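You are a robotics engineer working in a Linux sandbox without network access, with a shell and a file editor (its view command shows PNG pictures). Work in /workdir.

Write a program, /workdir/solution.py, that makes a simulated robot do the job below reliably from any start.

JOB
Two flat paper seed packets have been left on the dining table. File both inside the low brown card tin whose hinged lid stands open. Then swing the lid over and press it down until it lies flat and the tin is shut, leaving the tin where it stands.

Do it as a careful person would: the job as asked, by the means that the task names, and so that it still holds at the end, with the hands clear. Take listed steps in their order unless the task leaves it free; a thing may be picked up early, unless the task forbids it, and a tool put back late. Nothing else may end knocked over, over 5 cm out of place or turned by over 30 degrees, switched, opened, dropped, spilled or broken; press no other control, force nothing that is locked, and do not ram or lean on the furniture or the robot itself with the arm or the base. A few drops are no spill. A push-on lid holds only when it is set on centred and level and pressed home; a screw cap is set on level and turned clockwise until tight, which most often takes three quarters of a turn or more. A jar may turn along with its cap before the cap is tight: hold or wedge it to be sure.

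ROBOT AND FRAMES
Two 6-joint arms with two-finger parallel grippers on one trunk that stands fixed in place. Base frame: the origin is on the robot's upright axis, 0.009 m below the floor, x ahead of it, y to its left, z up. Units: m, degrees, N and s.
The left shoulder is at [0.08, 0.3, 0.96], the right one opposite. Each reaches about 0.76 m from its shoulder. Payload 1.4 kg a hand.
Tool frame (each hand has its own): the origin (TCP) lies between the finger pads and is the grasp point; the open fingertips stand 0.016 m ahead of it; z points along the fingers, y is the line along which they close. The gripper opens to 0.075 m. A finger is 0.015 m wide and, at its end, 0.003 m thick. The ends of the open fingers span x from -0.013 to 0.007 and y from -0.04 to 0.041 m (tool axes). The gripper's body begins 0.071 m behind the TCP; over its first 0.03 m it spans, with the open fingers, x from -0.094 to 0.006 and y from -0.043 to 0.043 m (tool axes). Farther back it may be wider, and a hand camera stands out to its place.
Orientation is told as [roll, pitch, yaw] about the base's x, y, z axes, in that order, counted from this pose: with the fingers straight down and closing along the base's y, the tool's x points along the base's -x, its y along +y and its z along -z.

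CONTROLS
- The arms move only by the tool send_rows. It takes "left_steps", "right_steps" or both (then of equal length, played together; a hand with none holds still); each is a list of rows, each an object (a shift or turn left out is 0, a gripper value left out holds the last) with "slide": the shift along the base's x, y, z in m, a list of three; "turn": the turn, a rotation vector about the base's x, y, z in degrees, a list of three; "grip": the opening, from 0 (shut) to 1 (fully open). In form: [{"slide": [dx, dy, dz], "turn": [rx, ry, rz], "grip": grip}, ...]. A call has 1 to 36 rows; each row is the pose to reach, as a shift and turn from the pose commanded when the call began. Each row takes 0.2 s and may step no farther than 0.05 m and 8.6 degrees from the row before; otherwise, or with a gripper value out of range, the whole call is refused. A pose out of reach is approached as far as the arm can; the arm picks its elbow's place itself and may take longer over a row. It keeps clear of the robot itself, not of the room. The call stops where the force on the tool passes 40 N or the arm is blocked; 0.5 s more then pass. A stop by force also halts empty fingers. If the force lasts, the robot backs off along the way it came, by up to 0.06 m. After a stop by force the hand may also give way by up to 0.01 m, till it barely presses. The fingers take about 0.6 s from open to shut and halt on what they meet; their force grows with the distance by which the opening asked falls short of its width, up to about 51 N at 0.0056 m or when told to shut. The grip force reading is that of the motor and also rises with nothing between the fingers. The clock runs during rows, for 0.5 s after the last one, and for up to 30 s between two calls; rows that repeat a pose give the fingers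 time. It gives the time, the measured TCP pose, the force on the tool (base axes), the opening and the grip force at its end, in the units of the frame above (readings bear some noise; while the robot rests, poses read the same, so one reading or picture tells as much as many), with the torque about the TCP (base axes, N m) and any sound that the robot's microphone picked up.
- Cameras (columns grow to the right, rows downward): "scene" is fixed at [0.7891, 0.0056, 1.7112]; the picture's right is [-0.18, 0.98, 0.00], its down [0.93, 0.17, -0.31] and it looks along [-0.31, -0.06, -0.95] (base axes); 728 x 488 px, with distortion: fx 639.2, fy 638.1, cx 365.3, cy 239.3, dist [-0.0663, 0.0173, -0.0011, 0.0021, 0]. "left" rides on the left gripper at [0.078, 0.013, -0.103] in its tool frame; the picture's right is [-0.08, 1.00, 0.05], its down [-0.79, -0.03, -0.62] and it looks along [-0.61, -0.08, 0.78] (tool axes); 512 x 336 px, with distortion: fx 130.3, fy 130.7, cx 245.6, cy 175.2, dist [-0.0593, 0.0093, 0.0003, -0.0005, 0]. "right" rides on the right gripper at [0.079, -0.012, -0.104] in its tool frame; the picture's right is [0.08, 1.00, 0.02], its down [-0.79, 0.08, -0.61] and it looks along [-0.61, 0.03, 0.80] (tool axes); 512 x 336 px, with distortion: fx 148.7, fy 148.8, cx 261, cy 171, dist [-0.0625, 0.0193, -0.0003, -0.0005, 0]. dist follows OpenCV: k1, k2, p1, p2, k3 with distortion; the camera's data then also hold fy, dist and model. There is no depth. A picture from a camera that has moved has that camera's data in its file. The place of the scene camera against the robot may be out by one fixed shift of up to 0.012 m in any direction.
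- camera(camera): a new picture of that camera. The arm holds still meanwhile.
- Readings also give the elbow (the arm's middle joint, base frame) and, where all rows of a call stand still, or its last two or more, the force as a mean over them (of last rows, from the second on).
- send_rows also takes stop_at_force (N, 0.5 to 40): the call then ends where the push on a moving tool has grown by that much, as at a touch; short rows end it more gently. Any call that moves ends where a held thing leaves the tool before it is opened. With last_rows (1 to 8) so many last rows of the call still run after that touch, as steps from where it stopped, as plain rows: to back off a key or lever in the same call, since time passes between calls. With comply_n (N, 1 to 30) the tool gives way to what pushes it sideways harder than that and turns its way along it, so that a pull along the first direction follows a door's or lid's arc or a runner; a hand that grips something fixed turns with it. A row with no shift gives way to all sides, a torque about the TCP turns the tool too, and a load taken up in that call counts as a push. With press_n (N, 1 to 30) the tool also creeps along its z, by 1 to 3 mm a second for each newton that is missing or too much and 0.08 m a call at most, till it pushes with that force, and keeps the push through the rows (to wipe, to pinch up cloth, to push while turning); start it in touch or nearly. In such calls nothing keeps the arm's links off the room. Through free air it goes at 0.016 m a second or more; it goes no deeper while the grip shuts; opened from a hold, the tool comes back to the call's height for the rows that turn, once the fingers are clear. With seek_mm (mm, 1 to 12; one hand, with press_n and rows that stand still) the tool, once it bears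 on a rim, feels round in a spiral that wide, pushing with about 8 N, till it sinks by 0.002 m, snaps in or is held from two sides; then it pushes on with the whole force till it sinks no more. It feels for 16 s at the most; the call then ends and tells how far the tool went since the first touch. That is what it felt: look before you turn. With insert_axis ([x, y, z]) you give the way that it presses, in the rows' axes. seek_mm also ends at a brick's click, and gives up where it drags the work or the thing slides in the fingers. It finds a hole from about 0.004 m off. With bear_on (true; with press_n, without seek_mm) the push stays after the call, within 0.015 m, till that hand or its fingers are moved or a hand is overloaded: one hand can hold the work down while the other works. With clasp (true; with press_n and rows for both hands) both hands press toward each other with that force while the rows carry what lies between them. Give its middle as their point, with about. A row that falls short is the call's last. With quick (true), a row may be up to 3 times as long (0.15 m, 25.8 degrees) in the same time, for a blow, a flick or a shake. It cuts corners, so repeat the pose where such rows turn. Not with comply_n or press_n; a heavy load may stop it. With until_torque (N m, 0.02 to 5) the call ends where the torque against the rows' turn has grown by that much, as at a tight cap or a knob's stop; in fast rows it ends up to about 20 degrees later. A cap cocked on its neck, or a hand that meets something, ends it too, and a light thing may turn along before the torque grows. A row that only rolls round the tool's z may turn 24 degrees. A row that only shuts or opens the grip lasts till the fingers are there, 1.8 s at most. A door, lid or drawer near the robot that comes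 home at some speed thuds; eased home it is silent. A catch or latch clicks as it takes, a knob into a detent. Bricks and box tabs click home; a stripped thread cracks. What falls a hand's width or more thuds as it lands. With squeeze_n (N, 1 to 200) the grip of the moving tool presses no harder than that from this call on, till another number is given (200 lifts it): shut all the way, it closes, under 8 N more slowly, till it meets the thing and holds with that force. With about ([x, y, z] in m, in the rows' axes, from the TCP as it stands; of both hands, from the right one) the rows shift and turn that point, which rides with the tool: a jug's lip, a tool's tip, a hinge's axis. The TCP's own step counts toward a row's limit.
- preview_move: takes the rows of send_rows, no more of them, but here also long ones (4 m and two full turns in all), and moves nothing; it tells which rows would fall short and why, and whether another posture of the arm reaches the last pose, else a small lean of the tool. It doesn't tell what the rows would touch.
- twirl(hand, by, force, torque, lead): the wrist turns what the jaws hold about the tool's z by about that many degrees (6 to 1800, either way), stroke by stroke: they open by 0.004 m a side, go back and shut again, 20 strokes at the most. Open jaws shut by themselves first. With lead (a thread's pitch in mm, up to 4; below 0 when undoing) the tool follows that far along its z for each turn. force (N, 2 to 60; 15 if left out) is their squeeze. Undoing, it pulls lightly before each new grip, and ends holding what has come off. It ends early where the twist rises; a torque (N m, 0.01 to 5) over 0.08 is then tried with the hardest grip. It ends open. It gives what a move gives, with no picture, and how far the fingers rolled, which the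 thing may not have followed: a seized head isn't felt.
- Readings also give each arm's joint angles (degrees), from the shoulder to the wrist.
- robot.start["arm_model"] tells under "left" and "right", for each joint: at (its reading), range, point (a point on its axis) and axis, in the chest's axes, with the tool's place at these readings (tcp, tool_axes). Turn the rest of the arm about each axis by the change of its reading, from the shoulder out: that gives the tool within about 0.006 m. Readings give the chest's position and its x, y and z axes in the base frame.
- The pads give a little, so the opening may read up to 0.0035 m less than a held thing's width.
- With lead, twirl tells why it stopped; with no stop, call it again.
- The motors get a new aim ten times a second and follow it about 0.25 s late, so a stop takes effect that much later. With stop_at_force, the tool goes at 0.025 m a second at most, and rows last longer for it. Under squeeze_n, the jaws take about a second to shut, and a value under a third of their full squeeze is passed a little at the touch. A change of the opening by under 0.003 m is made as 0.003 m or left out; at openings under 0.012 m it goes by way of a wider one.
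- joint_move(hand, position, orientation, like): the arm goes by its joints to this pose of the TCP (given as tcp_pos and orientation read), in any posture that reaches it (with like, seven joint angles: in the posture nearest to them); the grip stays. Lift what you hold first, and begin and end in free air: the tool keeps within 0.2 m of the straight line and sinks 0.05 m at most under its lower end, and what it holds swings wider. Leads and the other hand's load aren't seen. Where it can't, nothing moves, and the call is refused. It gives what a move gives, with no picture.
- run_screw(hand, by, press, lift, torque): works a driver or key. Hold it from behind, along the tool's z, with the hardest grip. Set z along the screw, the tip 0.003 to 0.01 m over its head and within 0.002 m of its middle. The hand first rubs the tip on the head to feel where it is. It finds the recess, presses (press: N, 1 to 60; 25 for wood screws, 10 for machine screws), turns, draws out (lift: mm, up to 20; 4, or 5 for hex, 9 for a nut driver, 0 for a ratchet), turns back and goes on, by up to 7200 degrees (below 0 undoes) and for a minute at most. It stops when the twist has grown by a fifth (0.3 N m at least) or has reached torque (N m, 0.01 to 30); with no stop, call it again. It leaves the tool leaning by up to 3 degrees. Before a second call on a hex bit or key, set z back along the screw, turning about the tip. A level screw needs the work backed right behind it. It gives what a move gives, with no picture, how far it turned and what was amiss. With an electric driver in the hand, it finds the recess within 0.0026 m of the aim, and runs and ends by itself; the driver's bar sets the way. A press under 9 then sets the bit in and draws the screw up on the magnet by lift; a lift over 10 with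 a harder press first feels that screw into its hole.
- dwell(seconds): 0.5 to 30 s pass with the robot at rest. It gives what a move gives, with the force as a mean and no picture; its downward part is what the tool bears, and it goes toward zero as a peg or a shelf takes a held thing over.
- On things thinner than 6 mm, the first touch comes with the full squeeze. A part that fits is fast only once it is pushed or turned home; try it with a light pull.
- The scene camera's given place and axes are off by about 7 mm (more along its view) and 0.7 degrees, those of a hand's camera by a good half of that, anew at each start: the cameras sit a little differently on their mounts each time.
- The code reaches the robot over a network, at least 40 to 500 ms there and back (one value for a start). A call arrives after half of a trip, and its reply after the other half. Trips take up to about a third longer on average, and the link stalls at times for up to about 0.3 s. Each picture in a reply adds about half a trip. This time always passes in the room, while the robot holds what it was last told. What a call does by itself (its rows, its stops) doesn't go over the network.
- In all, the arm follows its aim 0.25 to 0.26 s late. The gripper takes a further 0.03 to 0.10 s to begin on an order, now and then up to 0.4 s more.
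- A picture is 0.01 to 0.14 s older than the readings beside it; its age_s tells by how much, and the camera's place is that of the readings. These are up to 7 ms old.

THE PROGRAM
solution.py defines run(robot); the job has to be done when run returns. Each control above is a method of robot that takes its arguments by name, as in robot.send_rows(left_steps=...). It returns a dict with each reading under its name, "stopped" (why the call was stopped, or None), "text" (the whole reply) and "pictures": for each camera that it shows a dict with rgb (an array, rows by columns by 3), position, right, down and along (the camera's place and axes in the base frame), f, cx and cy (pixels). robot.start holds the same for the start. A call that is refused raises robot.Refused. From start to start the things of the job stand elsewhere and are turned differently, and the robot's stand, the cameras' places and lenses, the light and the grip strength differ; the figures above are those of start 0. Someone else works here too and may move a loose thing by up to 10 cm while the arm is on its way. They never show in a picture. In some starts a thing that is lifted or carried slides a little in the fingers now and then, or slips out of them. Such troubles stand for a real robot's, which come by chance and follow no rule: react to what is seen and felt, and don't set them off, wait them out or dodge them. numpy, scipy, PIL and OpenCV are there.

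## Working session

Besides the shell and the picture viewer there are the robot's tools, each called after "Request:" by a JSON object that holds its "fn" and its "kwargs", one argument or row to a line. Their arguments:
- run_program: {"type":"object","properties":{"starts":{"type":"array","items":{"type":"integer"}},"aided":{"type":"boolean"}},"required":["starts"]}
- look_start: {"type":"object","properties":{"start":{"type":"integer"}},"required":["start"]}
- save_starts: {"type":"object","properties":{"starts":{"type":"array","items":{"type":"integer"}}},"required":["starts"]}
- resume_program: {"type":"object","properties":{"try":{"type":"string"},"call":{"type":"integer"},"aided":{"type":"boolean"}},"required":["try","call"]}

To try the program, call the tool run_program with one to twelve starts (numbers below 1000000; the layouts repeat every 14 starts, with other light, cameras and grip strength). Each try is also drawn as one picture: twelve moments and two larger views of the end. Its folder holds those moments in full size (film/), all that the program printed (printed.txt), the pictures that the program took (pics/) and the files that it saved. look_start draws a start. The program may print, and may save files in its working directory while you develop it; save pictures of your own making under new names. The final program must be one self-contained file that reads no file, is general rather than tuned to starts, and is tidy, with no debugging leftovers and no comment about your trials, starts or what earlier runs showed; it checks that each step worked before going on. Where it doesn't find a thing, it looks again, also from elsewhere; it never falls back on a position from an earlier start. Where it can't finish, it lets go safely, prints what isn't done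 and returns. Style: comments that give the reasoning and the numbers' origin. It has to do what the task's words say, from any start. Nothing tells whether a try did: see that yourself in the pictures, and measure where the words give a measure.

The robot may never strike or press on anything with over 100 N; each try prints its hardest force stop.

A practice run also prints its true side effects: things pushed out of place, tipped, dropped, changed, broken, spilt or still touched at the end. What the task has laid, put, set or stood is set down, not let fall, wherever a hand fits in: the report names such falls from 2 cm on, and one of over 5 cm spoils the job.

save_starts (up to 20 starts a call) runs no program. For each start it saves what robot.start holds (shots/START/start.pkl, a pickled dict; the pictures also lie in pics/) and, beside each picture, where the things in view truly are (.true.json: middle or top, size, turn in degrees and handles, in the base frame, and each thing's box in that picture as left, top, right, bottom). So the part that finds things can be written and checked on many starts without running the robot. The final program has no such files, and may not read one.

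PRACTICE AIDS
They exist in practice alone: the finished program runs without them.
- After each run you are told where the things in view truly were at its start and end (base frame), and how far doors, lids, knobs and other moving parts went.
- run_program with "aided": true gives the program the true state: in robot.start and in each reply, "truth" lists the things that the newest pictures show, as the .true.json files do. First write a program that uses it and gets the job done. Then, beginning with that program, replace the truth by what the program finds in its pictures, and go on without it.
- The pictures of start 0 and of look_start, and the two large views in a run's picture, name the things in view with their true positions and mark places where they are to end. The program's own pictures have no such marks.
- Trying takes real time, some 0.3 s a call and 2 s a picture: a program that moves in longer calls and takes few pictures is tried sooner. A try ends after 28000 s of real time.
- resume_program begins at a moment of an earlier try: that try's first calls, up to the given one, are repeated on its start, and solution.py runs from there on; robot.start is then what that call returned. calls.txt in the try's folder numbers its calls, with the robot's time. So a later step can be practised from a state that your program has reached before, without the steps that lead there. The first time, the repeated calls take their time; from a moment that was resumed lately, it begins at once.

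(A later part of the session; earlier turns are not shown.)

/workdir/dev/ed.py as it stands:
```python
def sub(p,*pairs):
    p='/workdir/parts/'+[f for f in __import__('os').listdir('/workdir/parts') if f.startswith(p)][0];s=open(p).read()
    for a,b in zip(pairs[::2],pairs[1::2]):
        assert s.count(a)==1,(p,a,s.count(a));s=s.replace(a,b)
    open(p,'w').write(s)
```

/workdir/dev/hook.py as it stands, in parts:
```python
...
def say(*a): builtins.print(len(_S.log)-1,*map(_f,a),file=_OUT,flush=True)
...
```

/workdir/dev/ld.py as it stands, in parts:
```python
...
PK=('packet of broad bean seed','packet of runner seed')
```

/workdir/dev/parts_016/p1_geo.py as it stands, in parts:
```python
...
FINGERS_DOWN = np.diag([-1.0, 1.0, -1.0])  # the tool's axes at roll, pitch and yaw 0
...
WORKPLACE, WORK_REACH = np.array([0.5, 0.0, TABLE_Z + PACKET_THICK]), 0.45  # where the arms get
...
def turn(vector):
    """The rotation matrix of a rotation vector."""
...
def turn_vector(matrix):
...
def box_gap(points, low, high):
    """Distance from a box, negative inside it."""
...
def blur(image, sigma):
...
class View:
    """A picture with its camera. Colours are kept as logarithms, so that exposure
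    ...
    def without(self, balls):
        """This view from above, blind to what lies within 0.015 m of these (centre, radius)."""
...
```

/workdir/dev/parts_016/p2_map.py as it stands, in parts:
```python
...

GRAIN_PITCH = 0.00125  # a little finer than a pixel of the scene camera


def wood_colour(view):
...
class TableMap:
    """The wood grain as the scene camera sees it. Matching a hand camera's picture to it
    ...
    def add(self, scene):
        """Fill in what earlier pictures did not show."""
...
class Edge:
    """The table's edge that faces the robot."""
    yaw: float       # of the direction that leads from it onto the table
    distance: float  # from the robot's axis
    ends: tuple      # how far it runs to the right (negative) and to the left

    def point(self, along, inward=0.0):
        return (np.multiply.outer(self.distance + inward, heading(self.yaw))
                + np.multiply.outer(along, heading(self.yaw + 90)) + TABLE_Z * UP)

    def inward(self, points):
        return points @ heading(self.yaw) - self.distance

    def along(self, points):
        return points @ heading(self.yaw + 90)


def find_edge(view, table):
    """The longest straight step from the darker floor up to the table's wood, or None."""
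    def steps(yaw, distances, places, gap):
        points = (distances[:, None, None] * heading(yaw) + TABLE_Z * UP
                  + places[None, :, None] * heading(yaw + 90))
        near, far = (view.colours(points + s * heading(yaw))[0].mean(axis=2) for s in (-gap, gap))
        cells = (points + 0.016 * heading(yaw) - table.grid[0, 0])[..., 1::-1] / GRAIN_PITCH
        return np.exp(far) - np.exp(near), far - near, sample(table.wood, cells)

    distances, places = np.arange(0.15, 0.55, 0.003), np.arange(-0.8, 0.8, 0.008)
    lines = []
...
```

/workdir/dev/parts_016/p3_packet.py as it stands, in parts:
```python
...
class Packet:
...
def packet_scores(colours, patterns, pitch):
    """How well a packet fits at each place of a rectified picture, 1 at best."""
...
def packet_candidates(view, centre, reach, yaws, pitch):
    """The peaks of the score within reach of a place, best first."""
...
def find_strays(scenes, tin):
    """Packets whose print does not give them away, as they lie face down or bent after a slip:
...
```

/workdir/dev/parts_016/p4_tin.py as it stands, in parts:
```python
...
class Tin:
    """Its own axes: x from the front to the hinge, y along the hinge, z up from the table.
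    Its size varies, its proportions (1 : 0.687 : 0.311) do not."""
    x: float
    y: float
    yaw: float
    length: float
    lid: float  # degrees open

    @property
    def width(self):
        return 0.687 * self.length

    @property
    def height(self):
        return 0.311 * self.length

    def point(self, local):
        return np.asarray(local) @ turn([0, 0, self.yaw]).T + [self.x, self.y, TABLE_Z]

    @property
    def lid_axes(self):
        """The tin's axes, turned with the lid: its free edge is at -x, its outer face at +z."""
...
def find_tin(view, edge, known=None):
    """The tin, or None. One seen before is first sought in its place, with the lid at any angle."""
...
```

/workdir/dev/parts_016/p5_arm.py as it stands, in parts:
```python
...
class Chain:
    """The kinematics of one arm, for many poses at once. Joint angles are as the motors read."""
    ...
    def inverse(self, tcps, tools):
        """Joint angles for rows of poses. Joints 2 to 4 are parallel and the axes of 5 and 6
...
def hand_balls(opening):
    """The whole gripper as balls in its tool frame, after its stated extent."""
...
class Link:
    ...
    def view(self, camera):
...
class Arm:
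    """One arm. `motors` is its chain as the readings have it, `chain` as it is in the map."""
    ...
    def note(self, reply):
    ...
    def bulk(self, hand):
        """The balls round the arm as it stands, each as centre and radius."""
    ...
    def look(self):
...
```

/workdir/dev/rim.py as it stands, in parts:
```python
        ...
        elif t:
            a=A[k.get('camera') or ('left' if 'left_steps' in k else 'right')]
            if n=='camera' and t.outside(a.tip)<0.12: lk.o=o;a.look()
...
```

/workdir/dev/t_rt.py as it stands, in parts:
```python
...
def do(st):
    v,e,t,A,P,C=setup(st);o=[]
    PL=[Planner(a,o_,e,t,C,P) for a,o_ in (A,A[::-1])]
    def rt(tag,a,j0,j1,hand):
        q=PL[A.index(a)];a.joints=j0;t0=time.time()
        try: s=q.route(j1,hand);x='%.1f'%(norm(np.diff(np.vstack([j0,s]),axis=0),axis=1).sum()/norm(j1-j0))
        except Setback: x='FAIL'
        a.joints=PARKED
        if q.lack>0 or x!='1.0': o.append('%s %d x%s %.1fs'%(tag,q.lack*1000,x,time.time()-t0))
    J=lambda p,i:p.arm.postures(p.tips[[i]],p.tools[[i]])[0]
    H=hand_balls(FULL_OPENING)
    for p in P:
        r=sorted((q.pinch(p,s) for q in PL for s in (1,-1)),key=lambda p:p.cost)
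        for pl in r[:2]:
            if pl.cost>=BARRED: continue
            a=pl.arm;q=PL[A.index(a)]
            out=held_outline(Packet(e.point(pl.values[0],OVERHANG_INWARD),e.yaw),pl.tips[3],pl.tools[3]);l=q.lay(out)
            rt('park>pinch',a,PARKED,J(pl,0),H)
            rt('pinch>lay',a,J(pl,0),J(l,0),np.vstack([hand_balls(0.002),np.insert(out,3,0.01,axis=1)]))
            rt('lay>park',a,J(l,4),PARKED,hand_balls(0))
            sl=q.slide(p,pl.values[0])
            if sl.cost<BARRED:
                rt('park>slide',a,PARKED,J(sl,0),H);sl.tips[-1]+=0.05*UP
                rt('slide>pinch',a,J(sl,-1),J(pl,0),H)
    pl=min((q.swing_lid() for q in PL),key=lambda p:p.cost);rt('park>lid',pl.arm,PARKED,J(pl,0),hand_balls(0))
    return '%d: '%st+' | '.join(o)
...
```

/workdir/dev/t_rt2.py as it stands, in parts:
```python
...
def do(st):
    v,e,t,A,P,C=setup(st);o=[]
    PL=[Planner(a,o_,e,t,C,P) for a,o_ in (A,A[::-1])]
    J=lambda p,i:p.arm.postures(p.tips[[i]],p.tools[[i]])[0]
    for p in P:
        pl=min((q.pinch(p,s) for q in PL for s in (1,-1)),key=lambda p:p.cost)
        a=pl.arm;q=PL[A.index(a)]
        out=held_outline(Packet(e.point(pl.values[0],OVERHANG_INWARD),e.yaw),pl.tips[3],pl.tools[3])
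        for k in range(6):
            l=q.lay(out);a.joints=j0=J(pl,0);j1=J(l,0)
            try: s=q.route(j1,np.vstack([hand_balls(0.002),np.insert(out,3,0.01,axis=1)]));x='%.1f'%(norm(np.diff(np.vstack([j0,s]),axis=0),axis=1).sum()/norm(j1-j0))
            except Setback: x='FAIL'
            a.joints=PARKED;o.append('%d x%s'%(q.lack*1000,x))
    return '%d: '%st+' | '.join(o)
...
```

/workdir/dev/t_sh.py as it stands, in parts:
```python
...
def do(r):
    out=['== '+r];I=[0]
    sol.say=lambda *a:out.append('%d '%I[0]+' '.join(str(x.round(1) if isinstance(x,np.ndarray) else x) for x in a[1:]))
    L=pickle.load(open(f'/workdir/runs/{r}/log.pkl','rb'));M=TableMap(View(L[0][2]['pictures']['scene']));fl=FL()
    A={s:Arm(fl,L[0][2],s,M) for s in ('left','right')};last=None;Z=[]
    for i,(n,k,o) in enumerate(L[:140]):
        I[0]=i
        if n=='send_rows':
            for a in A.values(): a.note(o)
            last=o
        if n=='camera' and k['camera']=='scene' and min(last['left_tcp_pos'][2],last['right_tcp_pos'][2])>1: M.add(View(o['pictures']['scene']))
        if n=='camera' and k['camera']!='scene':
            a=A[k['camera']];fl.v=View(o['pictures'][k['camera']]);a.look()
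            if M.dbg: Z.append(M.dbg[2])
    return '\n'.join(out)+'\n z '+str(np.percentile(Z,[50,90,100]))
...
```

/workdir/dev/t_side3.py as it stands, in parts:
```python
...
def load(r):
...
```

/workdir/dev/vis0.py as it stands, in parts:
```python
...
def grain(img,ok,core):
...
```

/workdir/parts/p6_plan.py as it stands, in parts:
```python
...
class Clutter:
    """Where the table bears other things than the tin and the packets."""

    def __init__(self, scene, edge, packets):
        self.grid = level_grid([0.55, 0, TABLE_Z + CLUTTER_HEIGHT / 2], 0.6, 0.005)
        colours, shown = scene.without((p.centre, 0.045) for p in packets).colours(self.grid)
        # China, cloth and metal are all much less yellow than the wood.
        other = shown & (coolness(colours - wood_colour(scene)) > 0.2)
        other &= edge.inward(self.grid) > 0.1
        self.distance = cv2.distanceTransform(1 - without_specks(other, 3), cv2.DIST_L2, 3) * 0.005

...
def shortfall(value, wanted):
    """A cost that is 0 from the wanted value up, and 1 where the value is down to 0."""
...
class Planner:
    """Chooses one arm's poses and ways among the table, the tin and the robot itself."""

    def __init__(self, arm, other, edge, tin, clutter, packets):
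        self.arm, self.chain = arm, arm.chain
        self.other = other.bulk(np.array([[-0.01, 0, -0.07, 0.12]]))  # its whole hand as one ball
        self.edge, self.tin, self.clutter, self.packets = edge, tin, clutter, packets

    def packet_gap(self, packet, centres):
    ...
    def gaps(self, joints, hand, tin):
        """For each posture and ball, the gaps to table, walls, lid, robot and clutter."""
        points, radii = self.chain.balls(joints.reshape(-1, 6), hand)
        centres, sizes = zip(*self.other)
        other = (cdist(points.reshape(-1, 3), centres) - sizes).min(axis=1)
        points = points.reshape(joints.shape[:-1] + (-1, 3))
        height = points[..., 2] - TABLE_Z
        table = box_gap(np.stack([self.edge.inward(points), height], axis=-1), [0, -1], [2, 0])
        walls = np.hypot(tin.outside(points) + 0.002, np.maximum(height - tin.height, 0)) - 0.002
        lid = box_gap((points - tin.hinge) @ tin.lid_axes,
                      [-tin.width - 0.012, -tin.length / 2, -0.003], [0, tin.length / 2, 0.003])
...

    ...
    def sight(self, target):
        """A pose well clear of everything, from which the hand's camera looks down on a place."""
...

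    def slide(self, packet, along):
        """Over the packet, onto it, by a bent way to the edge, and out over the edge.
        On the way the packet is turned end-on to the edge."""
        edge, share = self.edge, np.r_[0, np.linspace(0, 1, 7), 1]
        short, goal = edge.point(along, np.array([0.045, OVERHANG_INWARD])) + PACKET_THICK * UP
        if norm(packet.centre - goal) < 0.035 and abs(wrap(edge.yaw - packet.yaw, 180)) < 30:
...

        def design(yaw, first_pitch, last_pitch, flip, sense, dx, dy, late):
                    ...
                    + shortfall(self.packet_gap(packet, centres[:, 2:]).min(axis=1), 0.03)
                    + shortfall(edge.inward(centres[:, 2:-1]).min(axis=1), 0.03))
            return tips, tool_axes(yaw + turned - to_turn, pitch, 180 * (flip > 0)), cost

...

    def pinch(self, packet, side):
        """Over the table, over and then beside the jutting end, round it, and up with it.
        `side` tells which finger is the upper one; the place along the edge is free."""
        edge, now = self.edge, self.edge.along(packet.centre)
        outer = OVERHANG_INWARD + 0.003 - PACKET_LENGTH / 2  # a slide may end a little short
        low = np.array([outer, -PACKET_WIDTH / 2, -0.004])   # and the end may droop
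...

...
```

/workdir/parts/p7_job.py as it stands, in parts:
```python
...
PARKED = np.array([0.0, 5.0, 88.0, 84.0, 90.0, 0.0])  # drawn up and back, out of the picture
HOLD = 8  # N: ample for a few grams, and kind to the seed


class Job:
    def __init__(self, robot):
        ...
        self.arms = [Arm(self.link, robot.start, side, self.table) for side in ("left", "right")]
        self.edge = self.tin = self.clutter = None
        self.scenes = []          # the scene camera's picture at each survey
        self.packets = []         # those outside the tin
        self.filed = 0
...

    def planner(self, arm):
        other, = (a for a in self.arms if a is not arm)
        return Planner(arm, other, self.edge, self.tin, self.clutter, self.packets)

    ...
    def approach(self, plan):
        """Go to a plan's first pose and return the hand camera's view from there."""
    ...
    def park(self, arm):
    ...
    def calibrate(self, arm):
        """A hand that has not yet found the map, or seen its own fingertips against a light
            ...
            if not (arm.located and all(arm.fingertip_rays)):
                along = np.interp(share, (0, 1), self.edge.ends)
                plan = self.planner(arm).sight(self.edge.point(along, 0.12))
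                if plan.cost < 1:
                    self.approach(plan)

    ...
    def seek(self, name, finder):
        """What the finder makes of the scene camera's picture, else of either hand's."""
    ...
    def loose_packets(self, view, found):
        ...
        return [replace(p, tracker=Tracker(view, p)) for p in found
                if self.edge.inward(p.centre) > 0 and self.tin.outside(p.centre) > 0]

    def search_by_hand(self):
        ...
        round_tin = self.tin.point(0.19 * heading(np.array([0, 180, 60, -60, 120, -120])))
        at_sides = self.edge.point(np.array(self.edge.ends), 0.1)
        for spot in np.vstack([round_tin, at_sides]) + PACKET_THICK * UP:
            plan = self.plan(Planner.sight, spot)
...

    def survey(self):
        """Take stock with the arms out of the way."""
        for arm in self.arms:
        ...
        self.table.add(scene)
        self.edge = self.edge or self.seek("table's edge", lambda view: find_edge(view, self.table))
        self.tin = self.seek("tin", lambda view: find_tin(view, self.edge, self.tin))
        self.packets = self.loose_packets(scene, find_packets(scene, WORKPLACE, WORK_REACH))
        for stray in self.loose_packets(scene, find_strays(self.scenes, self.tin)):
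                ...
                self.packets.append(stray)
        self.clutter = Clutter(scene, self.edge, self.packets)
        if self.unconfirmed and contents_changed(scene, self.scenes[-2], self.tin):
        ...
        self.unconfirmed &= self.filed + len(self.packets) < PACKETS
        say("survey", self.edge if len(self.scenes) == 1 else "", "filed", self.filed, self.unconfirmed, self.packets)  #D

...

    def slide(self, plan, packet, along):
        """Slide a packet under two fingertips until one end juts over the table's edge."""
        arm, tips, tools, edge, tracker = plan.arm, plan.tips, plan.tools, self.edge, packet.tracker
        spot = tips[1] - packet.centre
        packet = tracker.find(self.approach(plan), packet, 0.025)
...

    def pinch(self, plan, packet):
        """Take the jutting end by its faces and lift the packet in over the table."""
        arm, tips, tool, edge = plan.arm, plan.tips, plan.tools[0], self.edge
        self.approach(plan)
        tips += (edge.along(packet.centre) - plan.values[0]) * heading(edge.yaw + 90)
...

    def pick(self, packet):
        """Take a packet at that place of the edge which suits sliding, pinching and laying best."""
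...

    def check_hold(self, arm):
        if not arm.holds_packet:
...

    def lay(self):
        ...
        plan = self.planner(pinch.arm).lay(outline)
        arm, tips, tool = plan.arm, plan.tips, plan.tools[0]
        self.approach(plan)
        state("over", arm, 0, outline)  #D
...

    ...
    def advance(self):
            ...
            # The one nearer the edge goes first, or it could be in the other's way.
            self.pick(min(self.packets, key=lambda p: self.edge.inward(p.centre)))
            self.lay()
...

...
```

View /workdir/pics/z.png

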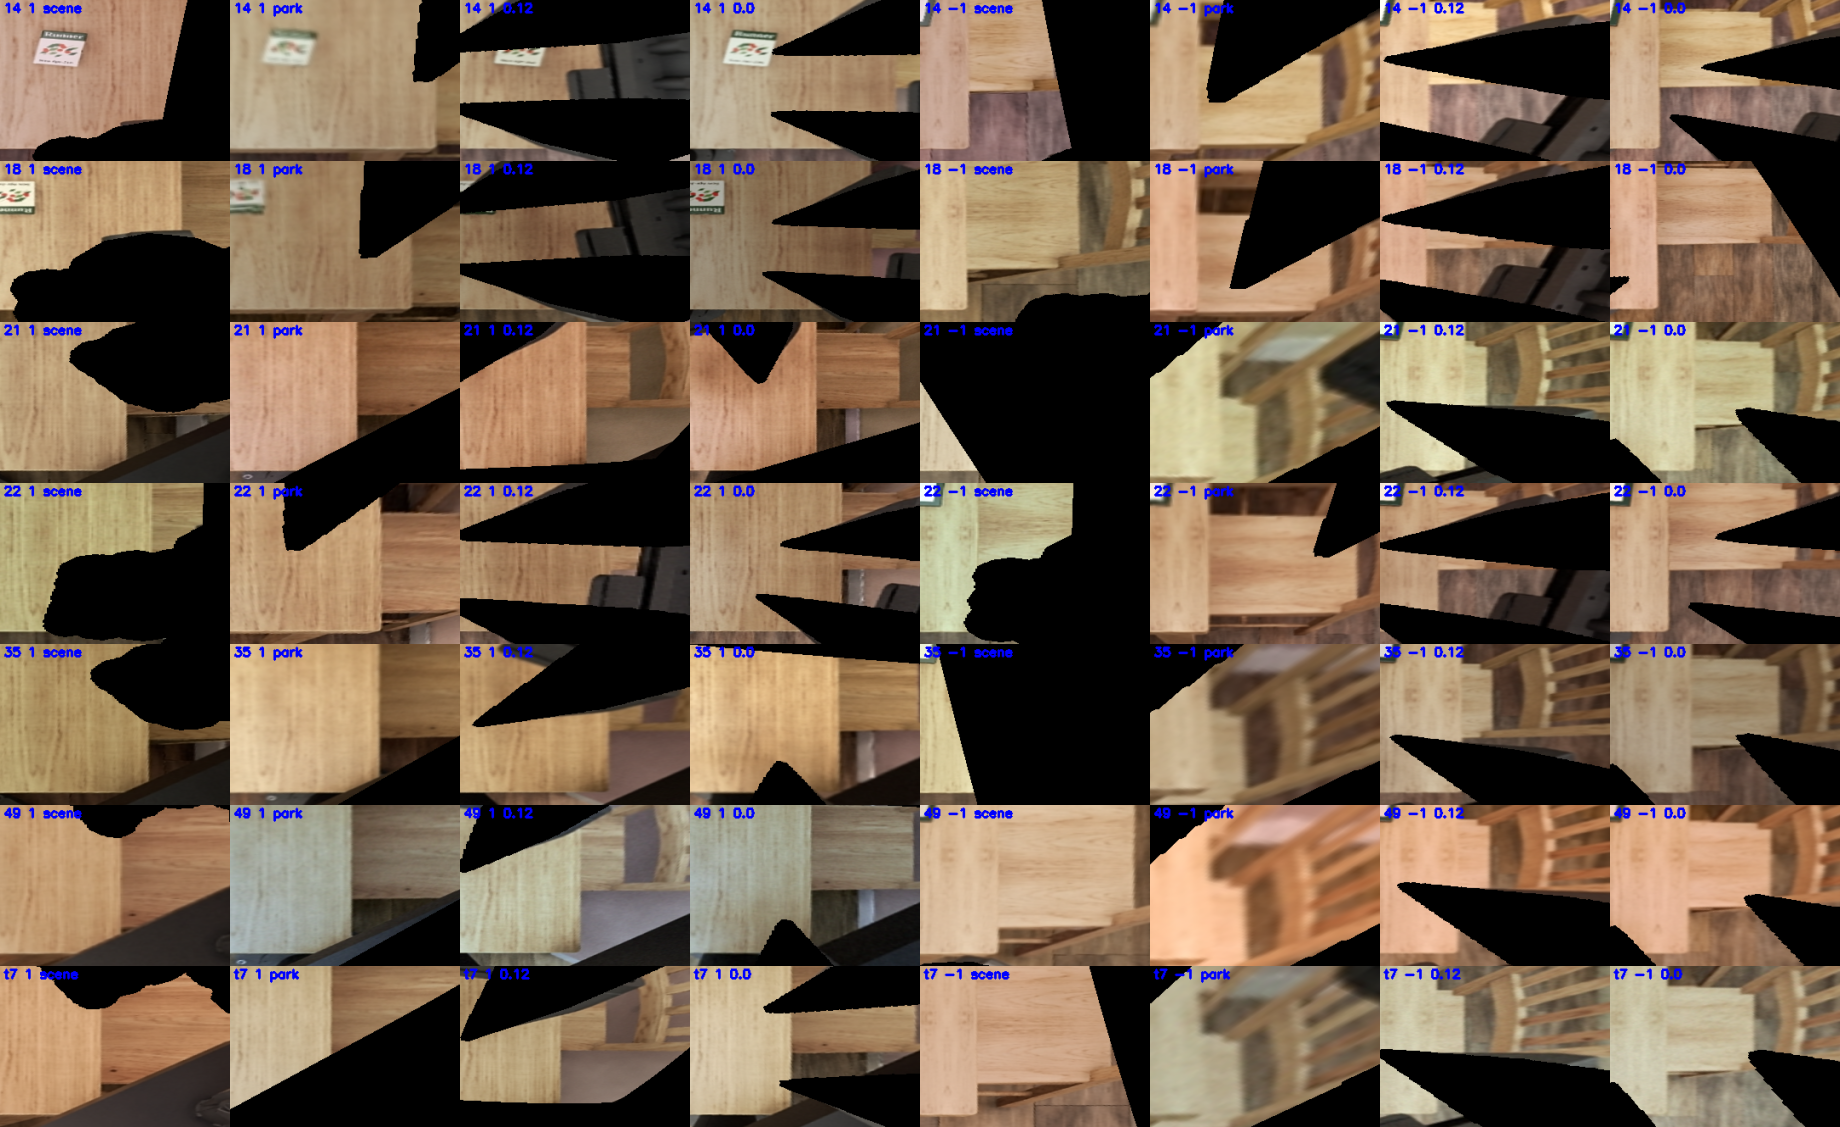

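```bash
cd /workdir/dev && cat > t_side4.py <<'E'
from t_side3 import *
def lengths(view,grid):
    colours,shown=view.colours(grid);grey=blur(colours.mean(axis=2),1)
    return (np.clip(grey[:-4]-grey[4:],-0.15,0.15)/0.15*shown[:-4]*shown[4:]).sum(axis=1)*0.002
for r in sorted(glob.glob('/workdir/runs/017_*')):
    e,sc,vs=load(r);o=r[-2:];W=0
    for sign in (1,-1):
        al=e.ends[sign<0]-sign*np.arange(-0.01,0.22,0.001);g=e.point(al[:,None],np.arange(0,0.3,0.002)[None])
        V=[sc]+[v for s,d,v in vs if s==sign and d in('park',0.0)]
        Ls=np.array([lengths(v,g) for v in V]);p=np.median(Ls,axis=0);al=al[2:-2];i=p.argmax();near=abs(al-al[i])<0.006
        o+=' | %.3f peak %.2f 2nd %.2f each %s at %s'%(al[i],p[i],p[~near].max(),Ls[:,i].round(2),((al[(Ls*near).argmax(axis=1)]-al[i])*1000).round());W-=sign*al[i]
    print(o,'W %.3f'%W)
E
python t_side4.py
```

```text
14 | -0.252 peak 0.10 2nd 0.07 each [0.1  0.1  0.07] at [0. 0. 0.] | 0.414 peak 0.17 2nd 0.05 each [0.17 0.13 0.28] at [0. 1. 0.] W 0.666
18 | -0.434 peak 0.11 2nd 0.09 each [ 0.11  0.17 -0.03] at [ 0. -1.  6.] | 0.365 peak 0.24 2nd 0.15 each [0.2  0.24 0.29] at [-2.  0. -2.] W 0.799
21 | -0.105 peak 0.23 2nd 0.14 each [0.14 0.23 0.26] at [1. 1. 0.] | 0.785 peak 0.07 2nd 0.06 each [0.   0.07 0.13] at [-153.    5.   -4.] W 0.890
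22 | -0.496 peak 0.15 2nd 0.13 each [0.11 0.28 0.15] at [0. 1. 0.] | 0.306 peak 0.27 2nd 0.07 each [0.11 0.27 0.27] at [-1.  0. -1.] W 0.802
35 | -0.090 peak 0.27 2nd 0.15 each [0.14 0.27 0.28] at [ 0.  0. -3.] | 0.792 peak 0.11 2nd 0.06 each [0.   0.12 0.11] at [-152.   -5.    1.] W 0.882
49 | -0.109 peak 0.26 2nd 0.13 each [0.24 0.26 0.27] at [ 2. -1.  0.] | 0.788 peak 0.15 2nd 0.13 each [0.01 0.15 0.18] at [-1.  0. -1.] W 0.897
t7 | -0.115 peak 0.20 2nd 0.12 each [0.22 0.16 0.2 ] at [0. 1. 1.] | 0.672 peak 0.13 2nd 0.08 each [0.17 0.08 0.13] at [ 0. -5.  0.] W 0.787
```

```bash
cd /workdir/dev && cat > t_side4.py <<'E'
from t_side3 import *
def drops(view,grid):
    colours,shown=view.colours(grid);grey=blur(colours.mean(axis=2),1)
    return np.minimum(grey[:-20]-grey[20:],1.5*(grey[8:-12]-grey[12:-8]))*shown[:-20]*shown[20:]
for r in sorted(glob.glob('/workdir/runs/017_*')):
    e,sc,vs=load(r);o=r[-2:];W=0
    for sign in (1,-1):
        al=e.ends[sign<0]-sign*np.arange(-0.02,0.22,0.001);g=e.point(al[:,None],np.arange(0,0.3,0.002)[None])
        V=[sc]+[v for s,d,v in vs if s==sign and d in eval(sys.argv[1])]
        D=np.sort([drops(v,g) for v in V],axis=0)[-2];p=np.clip(D/0.1-1,0,1).sum(axis=1)*0.002;al=al[10:-10];i=p.argmax();near=abs(al-al[i])<0.008
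        o+=' | %.3f peak %.3f inner %.3f outer %.3f'%(al[i],p[i],p[:i-8].max(),p[i+8:].max());W-=sign*al[i]
    print(o,'W %.3f'%W)
E
python t_side4.py "('park',0.0)"; python t_side4.py "(0.12,0.0)"; python t_side4.py "('park',0.12,0.0)"
```

```text
14 | -0.254 peak 0.040 inner 0.014 outer 0.014 | 0.416 peak 0.148 inner 0.001 outer 0.010 W 0.670
18 | -0.262 peak 0.035 inner 0.035 outer 0.007 | 0.365 peak 0.227 inner 0.000 outer 0.079 W 0.627
21 | -0.105 peak 0.250 inner 0.043 outer 0.006 | 0.785 peak 0.047 inner 0.038 outer 0.021 W 0.890
22 | -0.495 peak 0.171 inner 0.012 outer 0.000 | 0.305 peak 0.157 inner 0.005 outer 0.002 W 0.800
35 | -0.091 peak 0.278 inner 0.056 outer 0.035 | 0.793 peak 0.052 inner 0.020 outer 0.010 W 0.884
49 | -0.106 peak 0.261 inner 0.028 outer 0.012 | 0.848 peak 0.108 inner 0.063 outer 0.002 W 0.954
t7 | -0.116 peak 0.179 inner 0.040 outer 0.004 | 0.671 peak 0.031 inner 0.000 outer 0.021 W 0.787
14 | -0.254 peak 0.031 inner 0.012 outer 0.004 | 0.414 peak 0.148 inner 0.000 outer 0.004 W 0.668
18 | -0.262 peak 0.033 inner 0.033 outer 0.009 | 0.363 peak 0.163 inner 0.000 outer 0.079 W 0.625
21 | -0.106 peak 0.257 inner 0.130 outer 0.004 | 0.784 peak 0.050 inner 0.022 outer 0.007 W 0.890
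22 | -0.496 peak 0.045 inner 0.012 outer 0.000 | 0.304 peak 0.117 inner 0.005 outer 0.005 W 0.800
35 | -0.091 peak 0.166 inner 0.029 outer 0.035 | 0.800 peak 0.116 inner 0.003 outer 0.016 W 0.891
14 | -0.253 peak 0.045 inner 0.014 outer 0.014 | 0.416 peak 0.157 inner 0.001 outer 0.045 W 0.669
18 | -0.262 peak 0.035 inner 0.035 outer 0.009 | 0.365 peak 0.235 inner 0.000 outer 0.079 W 0.627
21 | -0.106 peak 0.257 inner 0.143 outer 0.006 | 0.784 peak 0.079 inner 0.038 outer 0.041 W 0.890
22 | -0.495 peak 0.171 inner 0.012 outer 0.000 | 0.307 peak 0.173 inner 0.005 outer 0.013 W 0.802
35 | -0.091 peak 0.278 inner 0.058 outer 0.035 | 0.800 peak 0.116 inner 0.020 outer 0.020 W 0.891Traceback (most recent call last):
  File "/workdir/dev/t_side4.py", line 11, in <module>
    o+=' | %.3f peak %.3f inner %.3f outer %.3f'%(al[i],p[i],p[:i-8].max(),p[i+8:].max());W-=sign*al[i]
                                                                           ~~~~~~~~~~~^^
    return umr_maximum(a, axis, None, out, keepdims, initial, where)
ValueError: zero-size array to reduction operation maximum which has no identity
Traceback (most recent call last):
  File "/workdir/dev/t_side4.py", line 11, in <module>
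    o+=' | %.3f peak %.3f inner %.3f outer %.3f'%(al[i],p[i],p[:i-8].max(),p[i+8:].max());W-=sign*al[i]
                                                                           ~~~~~~~~~~~^^
ValueError: zero-size array to reduction operation maximum which has no identity
```

```bash
cd /workdir/dev && python - <<'E'
from ed import sub
sub('p2','''    """The table's edge that faces the robot."""
''','''    """An edge of the table's top."""
''','''    """The longest straight step from the darker floor up to the table's wood, or None."""
''','''    """The edge that faces the robot, or None: the longest step from dark floor up to wood."""
''')
open('/workdir/parts/p2_map.py','a').write('''

def find_side(views, front, sign):
    """The edge round the front one's right (1) or left (-1) corner, or None. Chair seats look
    like the table, but only a step in its own plane is at the same place in most views."""
    places = front.ends[sign < 0] - sign * np.arange(-0.02, 0.22, 0.001)
    grid = front.point(places[:, None], np.arange(0, SIDE_LENGTH, 0.002)[None])
    steps = []
    for view in views:
        colours, shown = view.colours(grid)
        grey = blur(colours.mean(axis=2), 1)
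        # A step is sharp, unlike a shadow, and lasts, unlike a streak of the grain.
        steps.append(np.minimum(1.5 * (grey[8:-12] - grey[12:-8]), grey[:-20] - grey[20:])
                     * shown[:-20] * shown[20:])
    shares, places = np.clip(np.median(steps, axis=0) / 0.1 - 1, 0, 1).mean(axis=1), places[10:-10]
    peak = np.abs(places - places[shares.argmax()]) < 0.008
    say("  side", shares.max(), shares[~peak].max())  #D
    if shares.max() < max(0.4, 2 * shares[~peak].max()):
        return None
    ends = sorted(-sign * (front.distance + np.array([0, SIDE_LENGTH])))
    return Edge(front.yaw + 90 * sign, sign * np.average(places, weights=peak * shares ** 4), ends)


def on_table(edges, points):
    """How far points lie inside the nearest of these edges."""
    return np.min([edge.inward(points) for edge in edges], axis=0)
''')
sub('p2','''GRAIN_PITCH = 0.00125  # a little finer than a pixel of the scene camera
''','''GRAIN_PITCH = 0.00125  # a little finer than a pixel of the scene camera
SIDE_LENGTH = 0.3      # an arm gets about this far round a corner of the table
''')
sub('p6','''    def __init__(self, scene, edge, packets):
''','''    def __init__(self, scene, edges, packets):
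''','''        other &= edge.inward(self.grid) > 0.1
''','''        other &= on_table(edges, self.grid) > 0.05
''','''    def __init__(self, arm, other, edge, tin, clutter, packets):
''','''    def __init__(self, arm, other, edges, tin, clutter, packets):
''','''        self.edge, self.tin, self.clutter, self.packets = edge, tin, clutter, packets
''','''        self.edges, self.tin, self.clutter, self.packets = edges, tin, clutter, packets
''','''        table = box_gap(np.stack([self.edge.inward(points), height], axis=-1), [0, -1], [2, 0])
''','''        table = box_gap(np.stack([on_table(self.edges, points), height], axis=-1), [0, -1], [2, 0])
''','''    def slide(self, packet, along):
''','''    def slide(self, packet, edge, along):
''','''        edge, share = self.edge, np.r_[0, np.linspace(0, 1, 7), 1]
''','''        share = np.r_[0, np.linspace(0, 1, 7), 1]
''','''shortfall(edge.inward(centres[:, 2:-1]).min(axis=1), 0.03))''','''shortfall(on_table(self.edges, centres[:, 2:-1]).min(axis=1), 0.03))''',
'''    def pinch(self, packet, side):
''','''    def pinch(self, packet, edge, side):
''','''        edge, now = self.edge, self.edge.along(packet.centre)
''','''        now = edge.along(packet.centre)
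''')
s=open('/workdir/parts/p7_job.py').read()
a=s.index('    def pick(');b=s.index('    def check_hold(')
sub('p7',s[a:b],'''    def plan_pick(self, packet):
        """The cost, edge and plans for that place which suits sliding, pinching and laying best."""
        pinches = [(self.planner(arm).pinch(packet, edge, side), edge)
                   for arm in self.arms for edge in self.edges for side in (1, -1)]
        options = []
        for pinch, edge in sorted(pinches, key=lambda pair: pair[0].cost):
            if all(pinch.cost < option[0] for option in options):
                slide = self.plan(Planner.slide, packet, edge, pinch.values[0])
                options.append((pinch.cost + slide.cost, edge, slide, pinch))
        return min(options, key=lambda option: option[0])

    def pick(self, packet):
        cost, edge, slide, pinch = self.plan_pick(packet)
        if cost > CRAMPED and len(self.edges) == 1 and self.look_round_corner(packet):
            cost, edge, slide, pinch = self.plan_pick(packet)
        packet = self.slide(slide, packet, edge, pinch.values[0])
        if slide.arm is not pinch.arm:
            self.park(slide.arm)
        self.calibrate(pinch.arm)
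        self.pinch(pinch, packet, edge)

''','''HOLD = 8  # N: ample for a few grams, and kind to the seed
''','''HOLD = 8     # N: ample for a few grams, and kind to the seed
CRAMPED = 5  # with room enough, sliding, pinching and laying cost 2 to 3 together
''','''        self.edge = self.tin = self.clutter = None
''','''        self.tin = self.clutter = None
        self.edges = []           # of the table, the front one first
''','''    def planner(self, arm):
''','''    @property
    def front(self):
        return self.edges[0]

    def planner(self, arm):
''','''Planner(arm, other, self.edge, self.tin''','''Planner(arm, other, self.edges, self.tin''',
'''                along = np.interp(share, (0, 1), self.edge.ends)
                plan = self.planner(arm).sight(self.edge.point(along, 0.12))
''','''                along = np.interp(share, (0, 1), self.front.ends)
                plan = self.planner(arm).sight(self.front.point(along, 0.12))
''','''if self.edge.inward(p.centre) > 0 and''','''if on_table(self.edges, p.centre) > 0 and''',
'''        at_sides = self.edge.point(np.array(self.edge.ends), 0.1)
''','''        at_sides = self.front.point(np.array(self.front.ends), 0.1)
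''','''    def survey(self):
''','''    def look_round_corner(self, packet):
        """Seek the table's side edge on the packet's side of the tin; True if it is found."""
        sign = 1 if self.front.along(packet.centre - self.tin.point([0, 0, 0])) < 0 else -1
        for inward in (0.15, 0.1, 0.2):
            plan = self.plan(Planner.sight, self.front.point(self.front.ends[sign < 0], inward))
            if plan.cost < 1:
                views = [self.scenes[-1], self.approach(plan)]
                self.park(plan.arm)
                if side := find_side([*views, plan.arm.look()], self.front, sign):
                    self.edges.append(side)
                    self.clutter = Clutter(self.scenes[-1], self.edges, self.packets)
                    say("side", side)  #D
                    return True
        return False

    def survey(self):
''','''        self.edge = self.edge or self.seek("table's edge", lambda view: find_edge(view, self.table))
        self.tin = self.seek("tin", lambda view: find_tin(view, self.edge, self.tin))
''','''        self.edges = self.edges or [self.seek("table's edge", partial(find_edge, table=self.table))]
        self.tin = self.seek("tin", partial(find_tin, edge=self.front, known=self.tin))
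''','''Clutter(scene, self.edge, self.packets)''','''Clutter(scene, self.edges, self.packets)''',
'''self.edge if len(self.scenes)''','''self.edges if len(self.scenes)''',
'''    def slide(self, plan, packet, along):
''','''    def slide(self, plan, packet, edge, along):
''','''        arm, tips, tools, edge, tracker = plan.arm, plan.tips, plan.tools, self.edge, packet.tracker
''','''        arm, tips, tools, tracker = plan.arm, plan.tips, plan.tools, packet.tracker
        self.edge = edge  #D
''','''    def pinch(self, plan, packet):
''','''    def pinch(self, plan, packet, edge):
''','''        arm, tips, tool, edge = plan.arm, plan.tips, plan.tools[0], self.edge
''','''        arm, tips, tool = plan.arm, plan.tips, plan.tools[0]
''','''self.edge.inward(p.centre)))''','''self.front.inward(p.centre)))''')
E
grep -n "self\.edge\b" ../parts/*.py; sed -i 's/),e,P)/),[e],P)/' t_pl.py; sed -i 's/o_,e,t/o_,[e],t/; s/q.pinch(p,s)/q.pinch(p,e,s)/; s/q.slide(p,/q.slide(p,e,/' t_pl2.py t_rt.py t_rt2.py; ./build.sh; python - <<'E'
from t_side3 import *
for r in sorted(glob.glob('/workdir/runs/017_*')):
    e,sc,vs=load(r)
    print(r[-2:],[find_side([sc]+[v for s,d,v in vs if s==sign and d in('park',0.0)],e,sign) for sign in (1,-1)][0])
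E
```

```text
../parts/p7_job.py:148:        self.edge = edge  #D
14 None
18 None
21 Edge(yaw=np.float64(47.913886873013396), distance=np.float64(-0.10617987579231357), ends=[np.float64(-0.5521824680722771), np.float64(-0.25218246807227707)])
22 Edge(yaw=np.float64(89.42079569272875), distance=np.float64(-0.49572467491772837), ends=[np.float64(-0.6158257338770791), np.float64(-0.3158257338770791)])
35 Edge(yaw=np.float64(48.909664852602084), distance=np.float64(-0.0923366914495945), ends=[np.float64(-0.5448063743011706), np.float64(-0.24480637430117066)])
49 Edge(yaw=np.float64(48.59869067546727), distance=np.float64(-0.10789099243505754), ends=[np.float64(-0.5673003527275118), np.float64(-0.26730035272751174)])
t7 Edge(yaw=np.float64(48.72052339604513), distance=np.float64(-0.11605076451913315), ends=[np.float64(-0.5529933182171606), np.float64(-0.2529933182171606)])
```

```bash
cd /workdir/dev && python - <<'E'
from ed import sub
sub('p3','''def packet_scores(colours, patterns, pitch):
    """How well a packet fits at each place of a rectified picture, 1 at best."""
''','''def packet_scores(colours, patterns, pitch):
    """How well a packet's print, outline and paleness fit at each place of a rectified picture."""
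''','''    return 0.5 * printed + 0.3 * outlined + 0.2 * paler
''','''    return np.dstack([printed, outlined, paler])
''','''def packet_candidates(view, centre, reach, yaws, pitch):
    """The peaks of the score within reach of a place, best first."""
''','''def packet_candidates(view, centre, reach, yaws, pitch, weights=(0.5, 0.3, 0.2)):
    """The peaks of the weighted score within reach of a place, best first."""
''','''packet_scores(colours, patterns, pitch) * shown[di''','''packet_scores(colours, patterns, pitch) @ weights * shown[di''',
'''        (x, y), (a, b), yaw = cv2.minAreaRect''','''        (x, y), (a, b), _ = cv2.minAreaRect''',
'''            strays.append(Packet(np.array([x, y, WORKPLACE[2]]), yaw + 90 * (b > a)))
''','''            strays += packet_candidates(scene, [x, y, WORKPLACE[2]], 0.02, range(0, 180, 3), 0.001,
                                        weights=(0, 0.4, 0.6))[:1]
''')
E
cat > t_sv2.py <<'E'
from ld import *
for r in sys.argv[1:]:
    L=pickle.load(open(f'/workdir/runs/{r}/log.pkl','rb'));M=TableMap(View(L[0][2]['pictures']['scene']));S=[];e=t=None
    A=[Arm(None,L[0][2],s,M) for s in ('left','right')]
    for i,(n,k,o) in enumerate(L):
        if n=='send_rows': [a.note(o) for a in A]
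        if n=='camera' and k['camera']=='scene' and all(np.abs(a.joints-PARKED).max()<4 for a in A):
            v=View(o['pictures']['scene']).without([b for a in A for b in a.bulk(hand_balls(a.opening))]);S.append(v);M.add(v);e=e or find_edge(v,M);t=t or find_tin(v,e,t)
            st=find_strays(S,t);T={x['name']:x for x in o['truth']}
            if st or i>80: print(r,i,[(p.centre[:2],round(p.yaw),round(p.score,2)) for p in st],np.array(T[PK[1]]['centre'][:2])+[.009,-.008],{k:x for k,x in T[PK[1]].items() if 'turn' in k or 'yaw' in k})
E
python t_sv2.py 016_start22
```

```text
016_start22 40 [(array([ 0.372, -0.18 ]), 24, 0.73)] [ 0.373 -0.181] {}
```

```bash
cd /workdir/dev && python - <<'E'
from ld import *
L=pickle.load(open(f'/workdir/runs/016_start22/log.pkl','rb'));print(len(L))
print([i for i,(n,k,o) in enumerate(L) if n=='camera' and k['camera']=='scene'])
E
ls -la ../runs/016_start22 ../runs/016_start22/pics | head -20; ls ../runs/016_start22/pics | wc -l; ls ../runs/016_start22/pics | grep scene | tr '\n' ' '
```

```text
416
[3, 40, 83, 100, 127, 142, 157, 172, 187, 202, 217, 232, 253, 278, 295, 311, 338, 356, 372, 398]
../runs/016_start22:
total 87356
drwxr-xr-x  4 agent agent     4096 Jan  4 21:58 .
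drwxr-xr-x 49 agent agent     4096 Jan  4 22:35 ..
-rw-r--r--  1 agent agent     8600 Jan  1  1970 calls.txt
drwxr-xr-x  2 agent agent     4096 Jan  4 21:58 film
-rw-r--r--  1 agent agent  1504754 Jan  1  1970 film.png
-rw-r--r--  1 agent agent 87794474 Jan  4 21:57 log.pkl
-rw-r--r--  1 agent agent    14799 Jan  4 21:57 out.txt
drwxr-xr-x  2 agent agent    12288 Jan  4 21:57 pics
-rw-r--r--  1 agent agent     1167 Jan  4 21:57 printed.txt
-rw-r--r--  1 agent agent    86739 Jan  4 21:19 solution.py

../runs/016_start22/pics:
total 43916
drwxr-xr-x 2 agent agent  12288 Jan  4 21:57 .
drwxr-xr-x 4 agent agent   4096 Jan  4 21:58 ..
-rw-r--r-- 1 agent agent    278 Jan  1  1970 000_left.json
-rw-r--r-- 1 agent agent 250977 Jan  1  1970 000_left.png
-rw-r--r-- 1 agent agent    276 Jan  1  1970 000_right.json
290
000_scene.json 000_scene.png 004_scene.json 004_scene.png 052_scene.json 052_scene.png 104_scene.json 104_scene.png 124_scene.json 124_scene.png 154_scene.json 154_scene.png 171_scene.json 171_scene.png 188_scene.json 188_scene.png 204_scene.json 204_scene.png 220_scene.json 220_scene.png 236_scene.json 236_scene.png 252_scene.json 252_scene.png 268_scene.json 268_scene.png 290_scene.json 290_scene.png 316_scene.json 316_scene.png 334_scene.json 334_scene.png 351_scene.json 351_scene.png 379_scene.json 379_scene.png 397_scene.json 397_scene.png 413_scene.json 413_scene.png 440_scene.json 440_scene.png 
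```

```bash
cd /workdir/dev && python - <<'E'
from ld import *
L=pickle.load(open(f'/workdir/runs/016_start22/log.pkl','rb'))
for i in (2,39,82,99,126,141):
    print(i,L[i][0],L[i][2]['left_joint angles'],L[i][2]['right_joint angles'])
print(L[83][2]['truth'][:3])
E
python t_sv2.py 016_start22; echo rc $?
```

```text
2 send_rows [-0.1, 4.9, 0.0, 87.6, 84.5, 89.9, 0.2] [-0.3, 4.8, 0.0, 87.7, 84.4, 89.8, 0.1]
39 send_rows [-0.1, 4.6, 0.0, 88.5, 83.4, 90.0, -0.2] [-0.3, 5.3, 0.0, 88.3, 83.9, 90.0, -0.5]
82 send_rows [3.9, -42.2, 0.0, 133.3, 82.0, 51.6, -61.4] [0.0, 4.8, 0.0, 88.2, 83.8, 89.7, 0.4]
99 send_rows [10.3, -52.4, 0.0, 140.3, 87.7, 42.8, -77.0] [-0.1, 4.8, 0.0, 87.8, 84.1, 90.0, 0.3]
126 send_rows [10.6, -53.3, 0.0, 142.2, 87.3, 42.3, -79.0] [0.0, 5.2, 0.0, 88.2, 83.7, 90.2, -0.1]
141 send_rows [12.2, -54.4, 0.0, 142.2, 87.6, 41.3, -80.1] [-0.2, 4.4, 0.0, 88.4, 83.8, 90.0, 0.2]
[{'name': 'packet of broad bean seed', 'centre': [0.518, 0.097, 0.754], 'size': [0.052, 0.078, 0.005], 'yaw': 89.0, 'tilt': 0, 'foot_top_z': [0.751, 0.756]}, {'name': 'recipes tin', 'centre': [0.529, -0.109, 0.777], 'size': [0.166, 0.114, 0.052], 'yaw': 163.0, 'tilt': 0, 'foot_top_z': [0.751, 0.803]}, {'name': 'packet of runner seed', 'centre': [0.359, -0.079, 0.754], 'corners': [[0.333, -0.039, 0.753], [0.315, -0.086, 0.761], [0.383, -0.118, 0.754], [0.404, -0.071, 0.752]], 'top_z': 0.761}]
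016_start22 40 [(array([ 0.372, -0.18 ]), 24, 0.73)] [ 0.373 -0.181] {}
rc 0
```

```bash
cd /workdir/dev && python - <<'E'
from ld import *
L=pickle.load(open(f'/workdir/runs/016_start22/log.pkl','rb'))
ch=Chain(L[0][2],'left')
def pose(o): return np.array(o['left_tcp_pos']),Rotation.from_euler('xyz',o['left_orientation'],degrees=True).as_matrix()@FINGERS_DOWN
c=pose(L[0][2])
for i,(n,k,o) in enumerate(L[:160]):
    if 'left_steps' in k:
        R=k['left_steps'];P=[(c[0]+r['slide'],turn(r['turn'])@c[1]) for r in R];c=P[-1]
        if i>72:
            print(i,len(R),o['time'],c[0],pose(o)[0],'%.1f'%norm(turn_vector(c[1]@pose(o)[1].T)),o['left_joint angles'],o['stopped'])
            if i in(80,81,82,98): print(o['text'][:330].replace('\n',' | '))
            if i in (80,81): print(ch.inverse(np.array([p[0] for p in P]),np.array([p[1] for p in P]))[::4].round())
E
```

```text
74 1 199.1 [ 0.377 -0.209  0.88 ] [ 0.375 -0.207  0.867] 1.4 [51.4, 43.6, 0.0, 98.4, -15.0, 51.6, -107.2] None
75 2 200.7 [ 0.378 -0.209  0.883] [ 0.376 -0.206  0.869] 1.7 [51.2, 43.5, 0.0, 98.1, -14.6, 51.3, -107.2] None
77 12 204.7 [ 0.378 -0.209  0.814] [ 0.377 -0.208  0.816] 0.3 [51.2, 51.8, 0.0, 98.3, -23.9, 51.1, -107.6] None
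78 1 206.0 [ 0.378 -0.209  0.814] [ 0.377 -0.209  0.816] 0.2 [51.2, 51.8, 0.0, 98.3, -23.9, 51.1, -107.7] None
79 8 208.6 [ 0.378 -0.181  0.846] [ 0.378 -0.182  0.84 ] 0.7 [49.0, 45.0, 0.0, 104.2, -21.7, 49.5, -109.7] None
80 36 214.5 [0.26  0.247 1.041] [0.094 0.164 1.   ] 77.1 [39.9, -57.8, 0.0, 136.8, 69.0, 51.7, -37.9] None
time: 214.5 | left_tcp_pos: [0.0943, 0.1643, 1.0002] | left_orientation: [-7.6, -47.8, -85.8] | left_force: [-0.8, 0.0, 2.3] | left_moment: [-0.05, 0.0, 0.01] | left_gripper_width: 0.0249 | left_gripper_force: 0.0 | left_joint angles: [39.9, -57.8, 0.0, 136.8, 69.0, 51.7, -37.9] | left_elbow: [-0.0959, 0.431, 1.101] | left hand out of reach, appr
[[  49.   44.  105.  -21.   49. -109.]
 [  48.   37.  107.  -15.   50. -104.]
 [  47.   22.  112.   -2.   50.  -94.]
 [  45.    3.  118.   16.   51.  -80.]
 [  43.  -20.  125.   36.   51.  -65.]
 [  41.  -45.  133.   58.   52.  -47.]
 [  36.  -59.  135.   77.   55.  -31.]
 [  26.  -40.  121.   79.   65.  -22.]
 [  16.  -22.  108.   81.   75.  -13.]]
81 9 217.3 [0.32  0.301 1.027] [0.15  0.22  0.982] 76.7 [4.0, -42.0, 0.0, 133.3, 81.9, 51.3, -61.5] None
time: 217.3 | left_tcp_pos: [0.1502, 0.2198, 0.9818] | left_orientation: [-14.0, -37.0, -63.1] | left_force: [-0.6, -1.1, -2.1] | left_moment: [-0.04, 0.02, 0.04] | left_gripper_width: 0.0249 | left_gripper_force: 0.0 | left_joint angles: [4.0, -42.0, 0.0, 133.3, 81.9, 51.3, -61.5] | left_elbow: [-0.0958, 0.3111, 1.1559] | right_tcp_pos: [0.3195,
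[[ 7. -8. 98. 83. 83. -6.]
 [ 2.  2. 90. 84. 88. -2.]
 [-0.  6. 88. 84. 90.  0.]]
82 1 218.9 [0.32  0.301 1.027] [0.15  0.221 0.982] 76.5 [3.9, -42.2, 0.0, 133.3, 82.0, 51.6, -61.4] None
time: 218.9 | left_tcp_pos: [0.1502, 0.2208, 0.9818] | left_orientation: [-13.7, -36.8, -63.1] | left_force: [-1.5, -2.2, -1.3] | left_mean force: [-0.4, 0.18, -2.14] | left_moment: [-0.01, 0.0, 0.04] | left_gripper_width: 0.0746 | left_gripper_force: 0.0 | left_joint angles: [3.9, -42.2, 0.0, 133.3, 82.0, 51.6, -61.4] | left_elbow: [-0.0968, 0.3
97 27 262.9 [0.32  0.304 1.027] [0.103 0.198 0.972] 99.4 [10.3, -52.4, 0.0, 140.3, 87.7, 42.8, -77.0] None
119 36 323.7 [ 0.382 -0.199  0.869] [0.1   0.196 0.971] 86.9 [11.4, -53.2, 0.0, 140.7, 87.7, 42.4, -77.8] None
120 2 324.9 [ 0.383 -0.207  0.866] [0.1   0.196 0.971] 88.5 [11.4, -53.2, 0.0, 140.7, 87.7, 42.4, -77.8] None
122 36 327.1 [ 0.261 -0.105  0.86 ] [0.099 0.196 0.97 ] 73.6 [12.2, -53.4, 0.0, 140.9, 87.5, 42.4, -77.2] None
123 9 329.9 [ 0.296 -0.163  0.833] [0.131 0.137 0.945] 73.6 [40.3, -55.3, 0.0, 151.3, 49.0, 50.6, -52.9] None
125 35 332.5 [0.331 0.307 1.026] [0.1   0.197 0.965] 101.4 [10.3, -53.3, 0.0, 142.2, 87.5, 42.3, -79.6] None
126 1 333.8 [0.331 0.307 1.026] [0.1   0.197 0.965] 101.2 [10.6, -53.3, 0.0, 142.2, 87.3, 42.3, -79.0] None
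139 35 368.2 [0.34  0.31  1.025] [0.096 0.194 0.967] 104.7 [12.2, -54.4, 0.0, 142.2, 87.6, 41.3, -80.1] None
154 36 411.1 [0.344 0.314 1.024] [0.096 0.194 0.967] 105.6 [12.2, -54.4, 0.0, 142.2, 87.6, 41.3, -80.1] None
```

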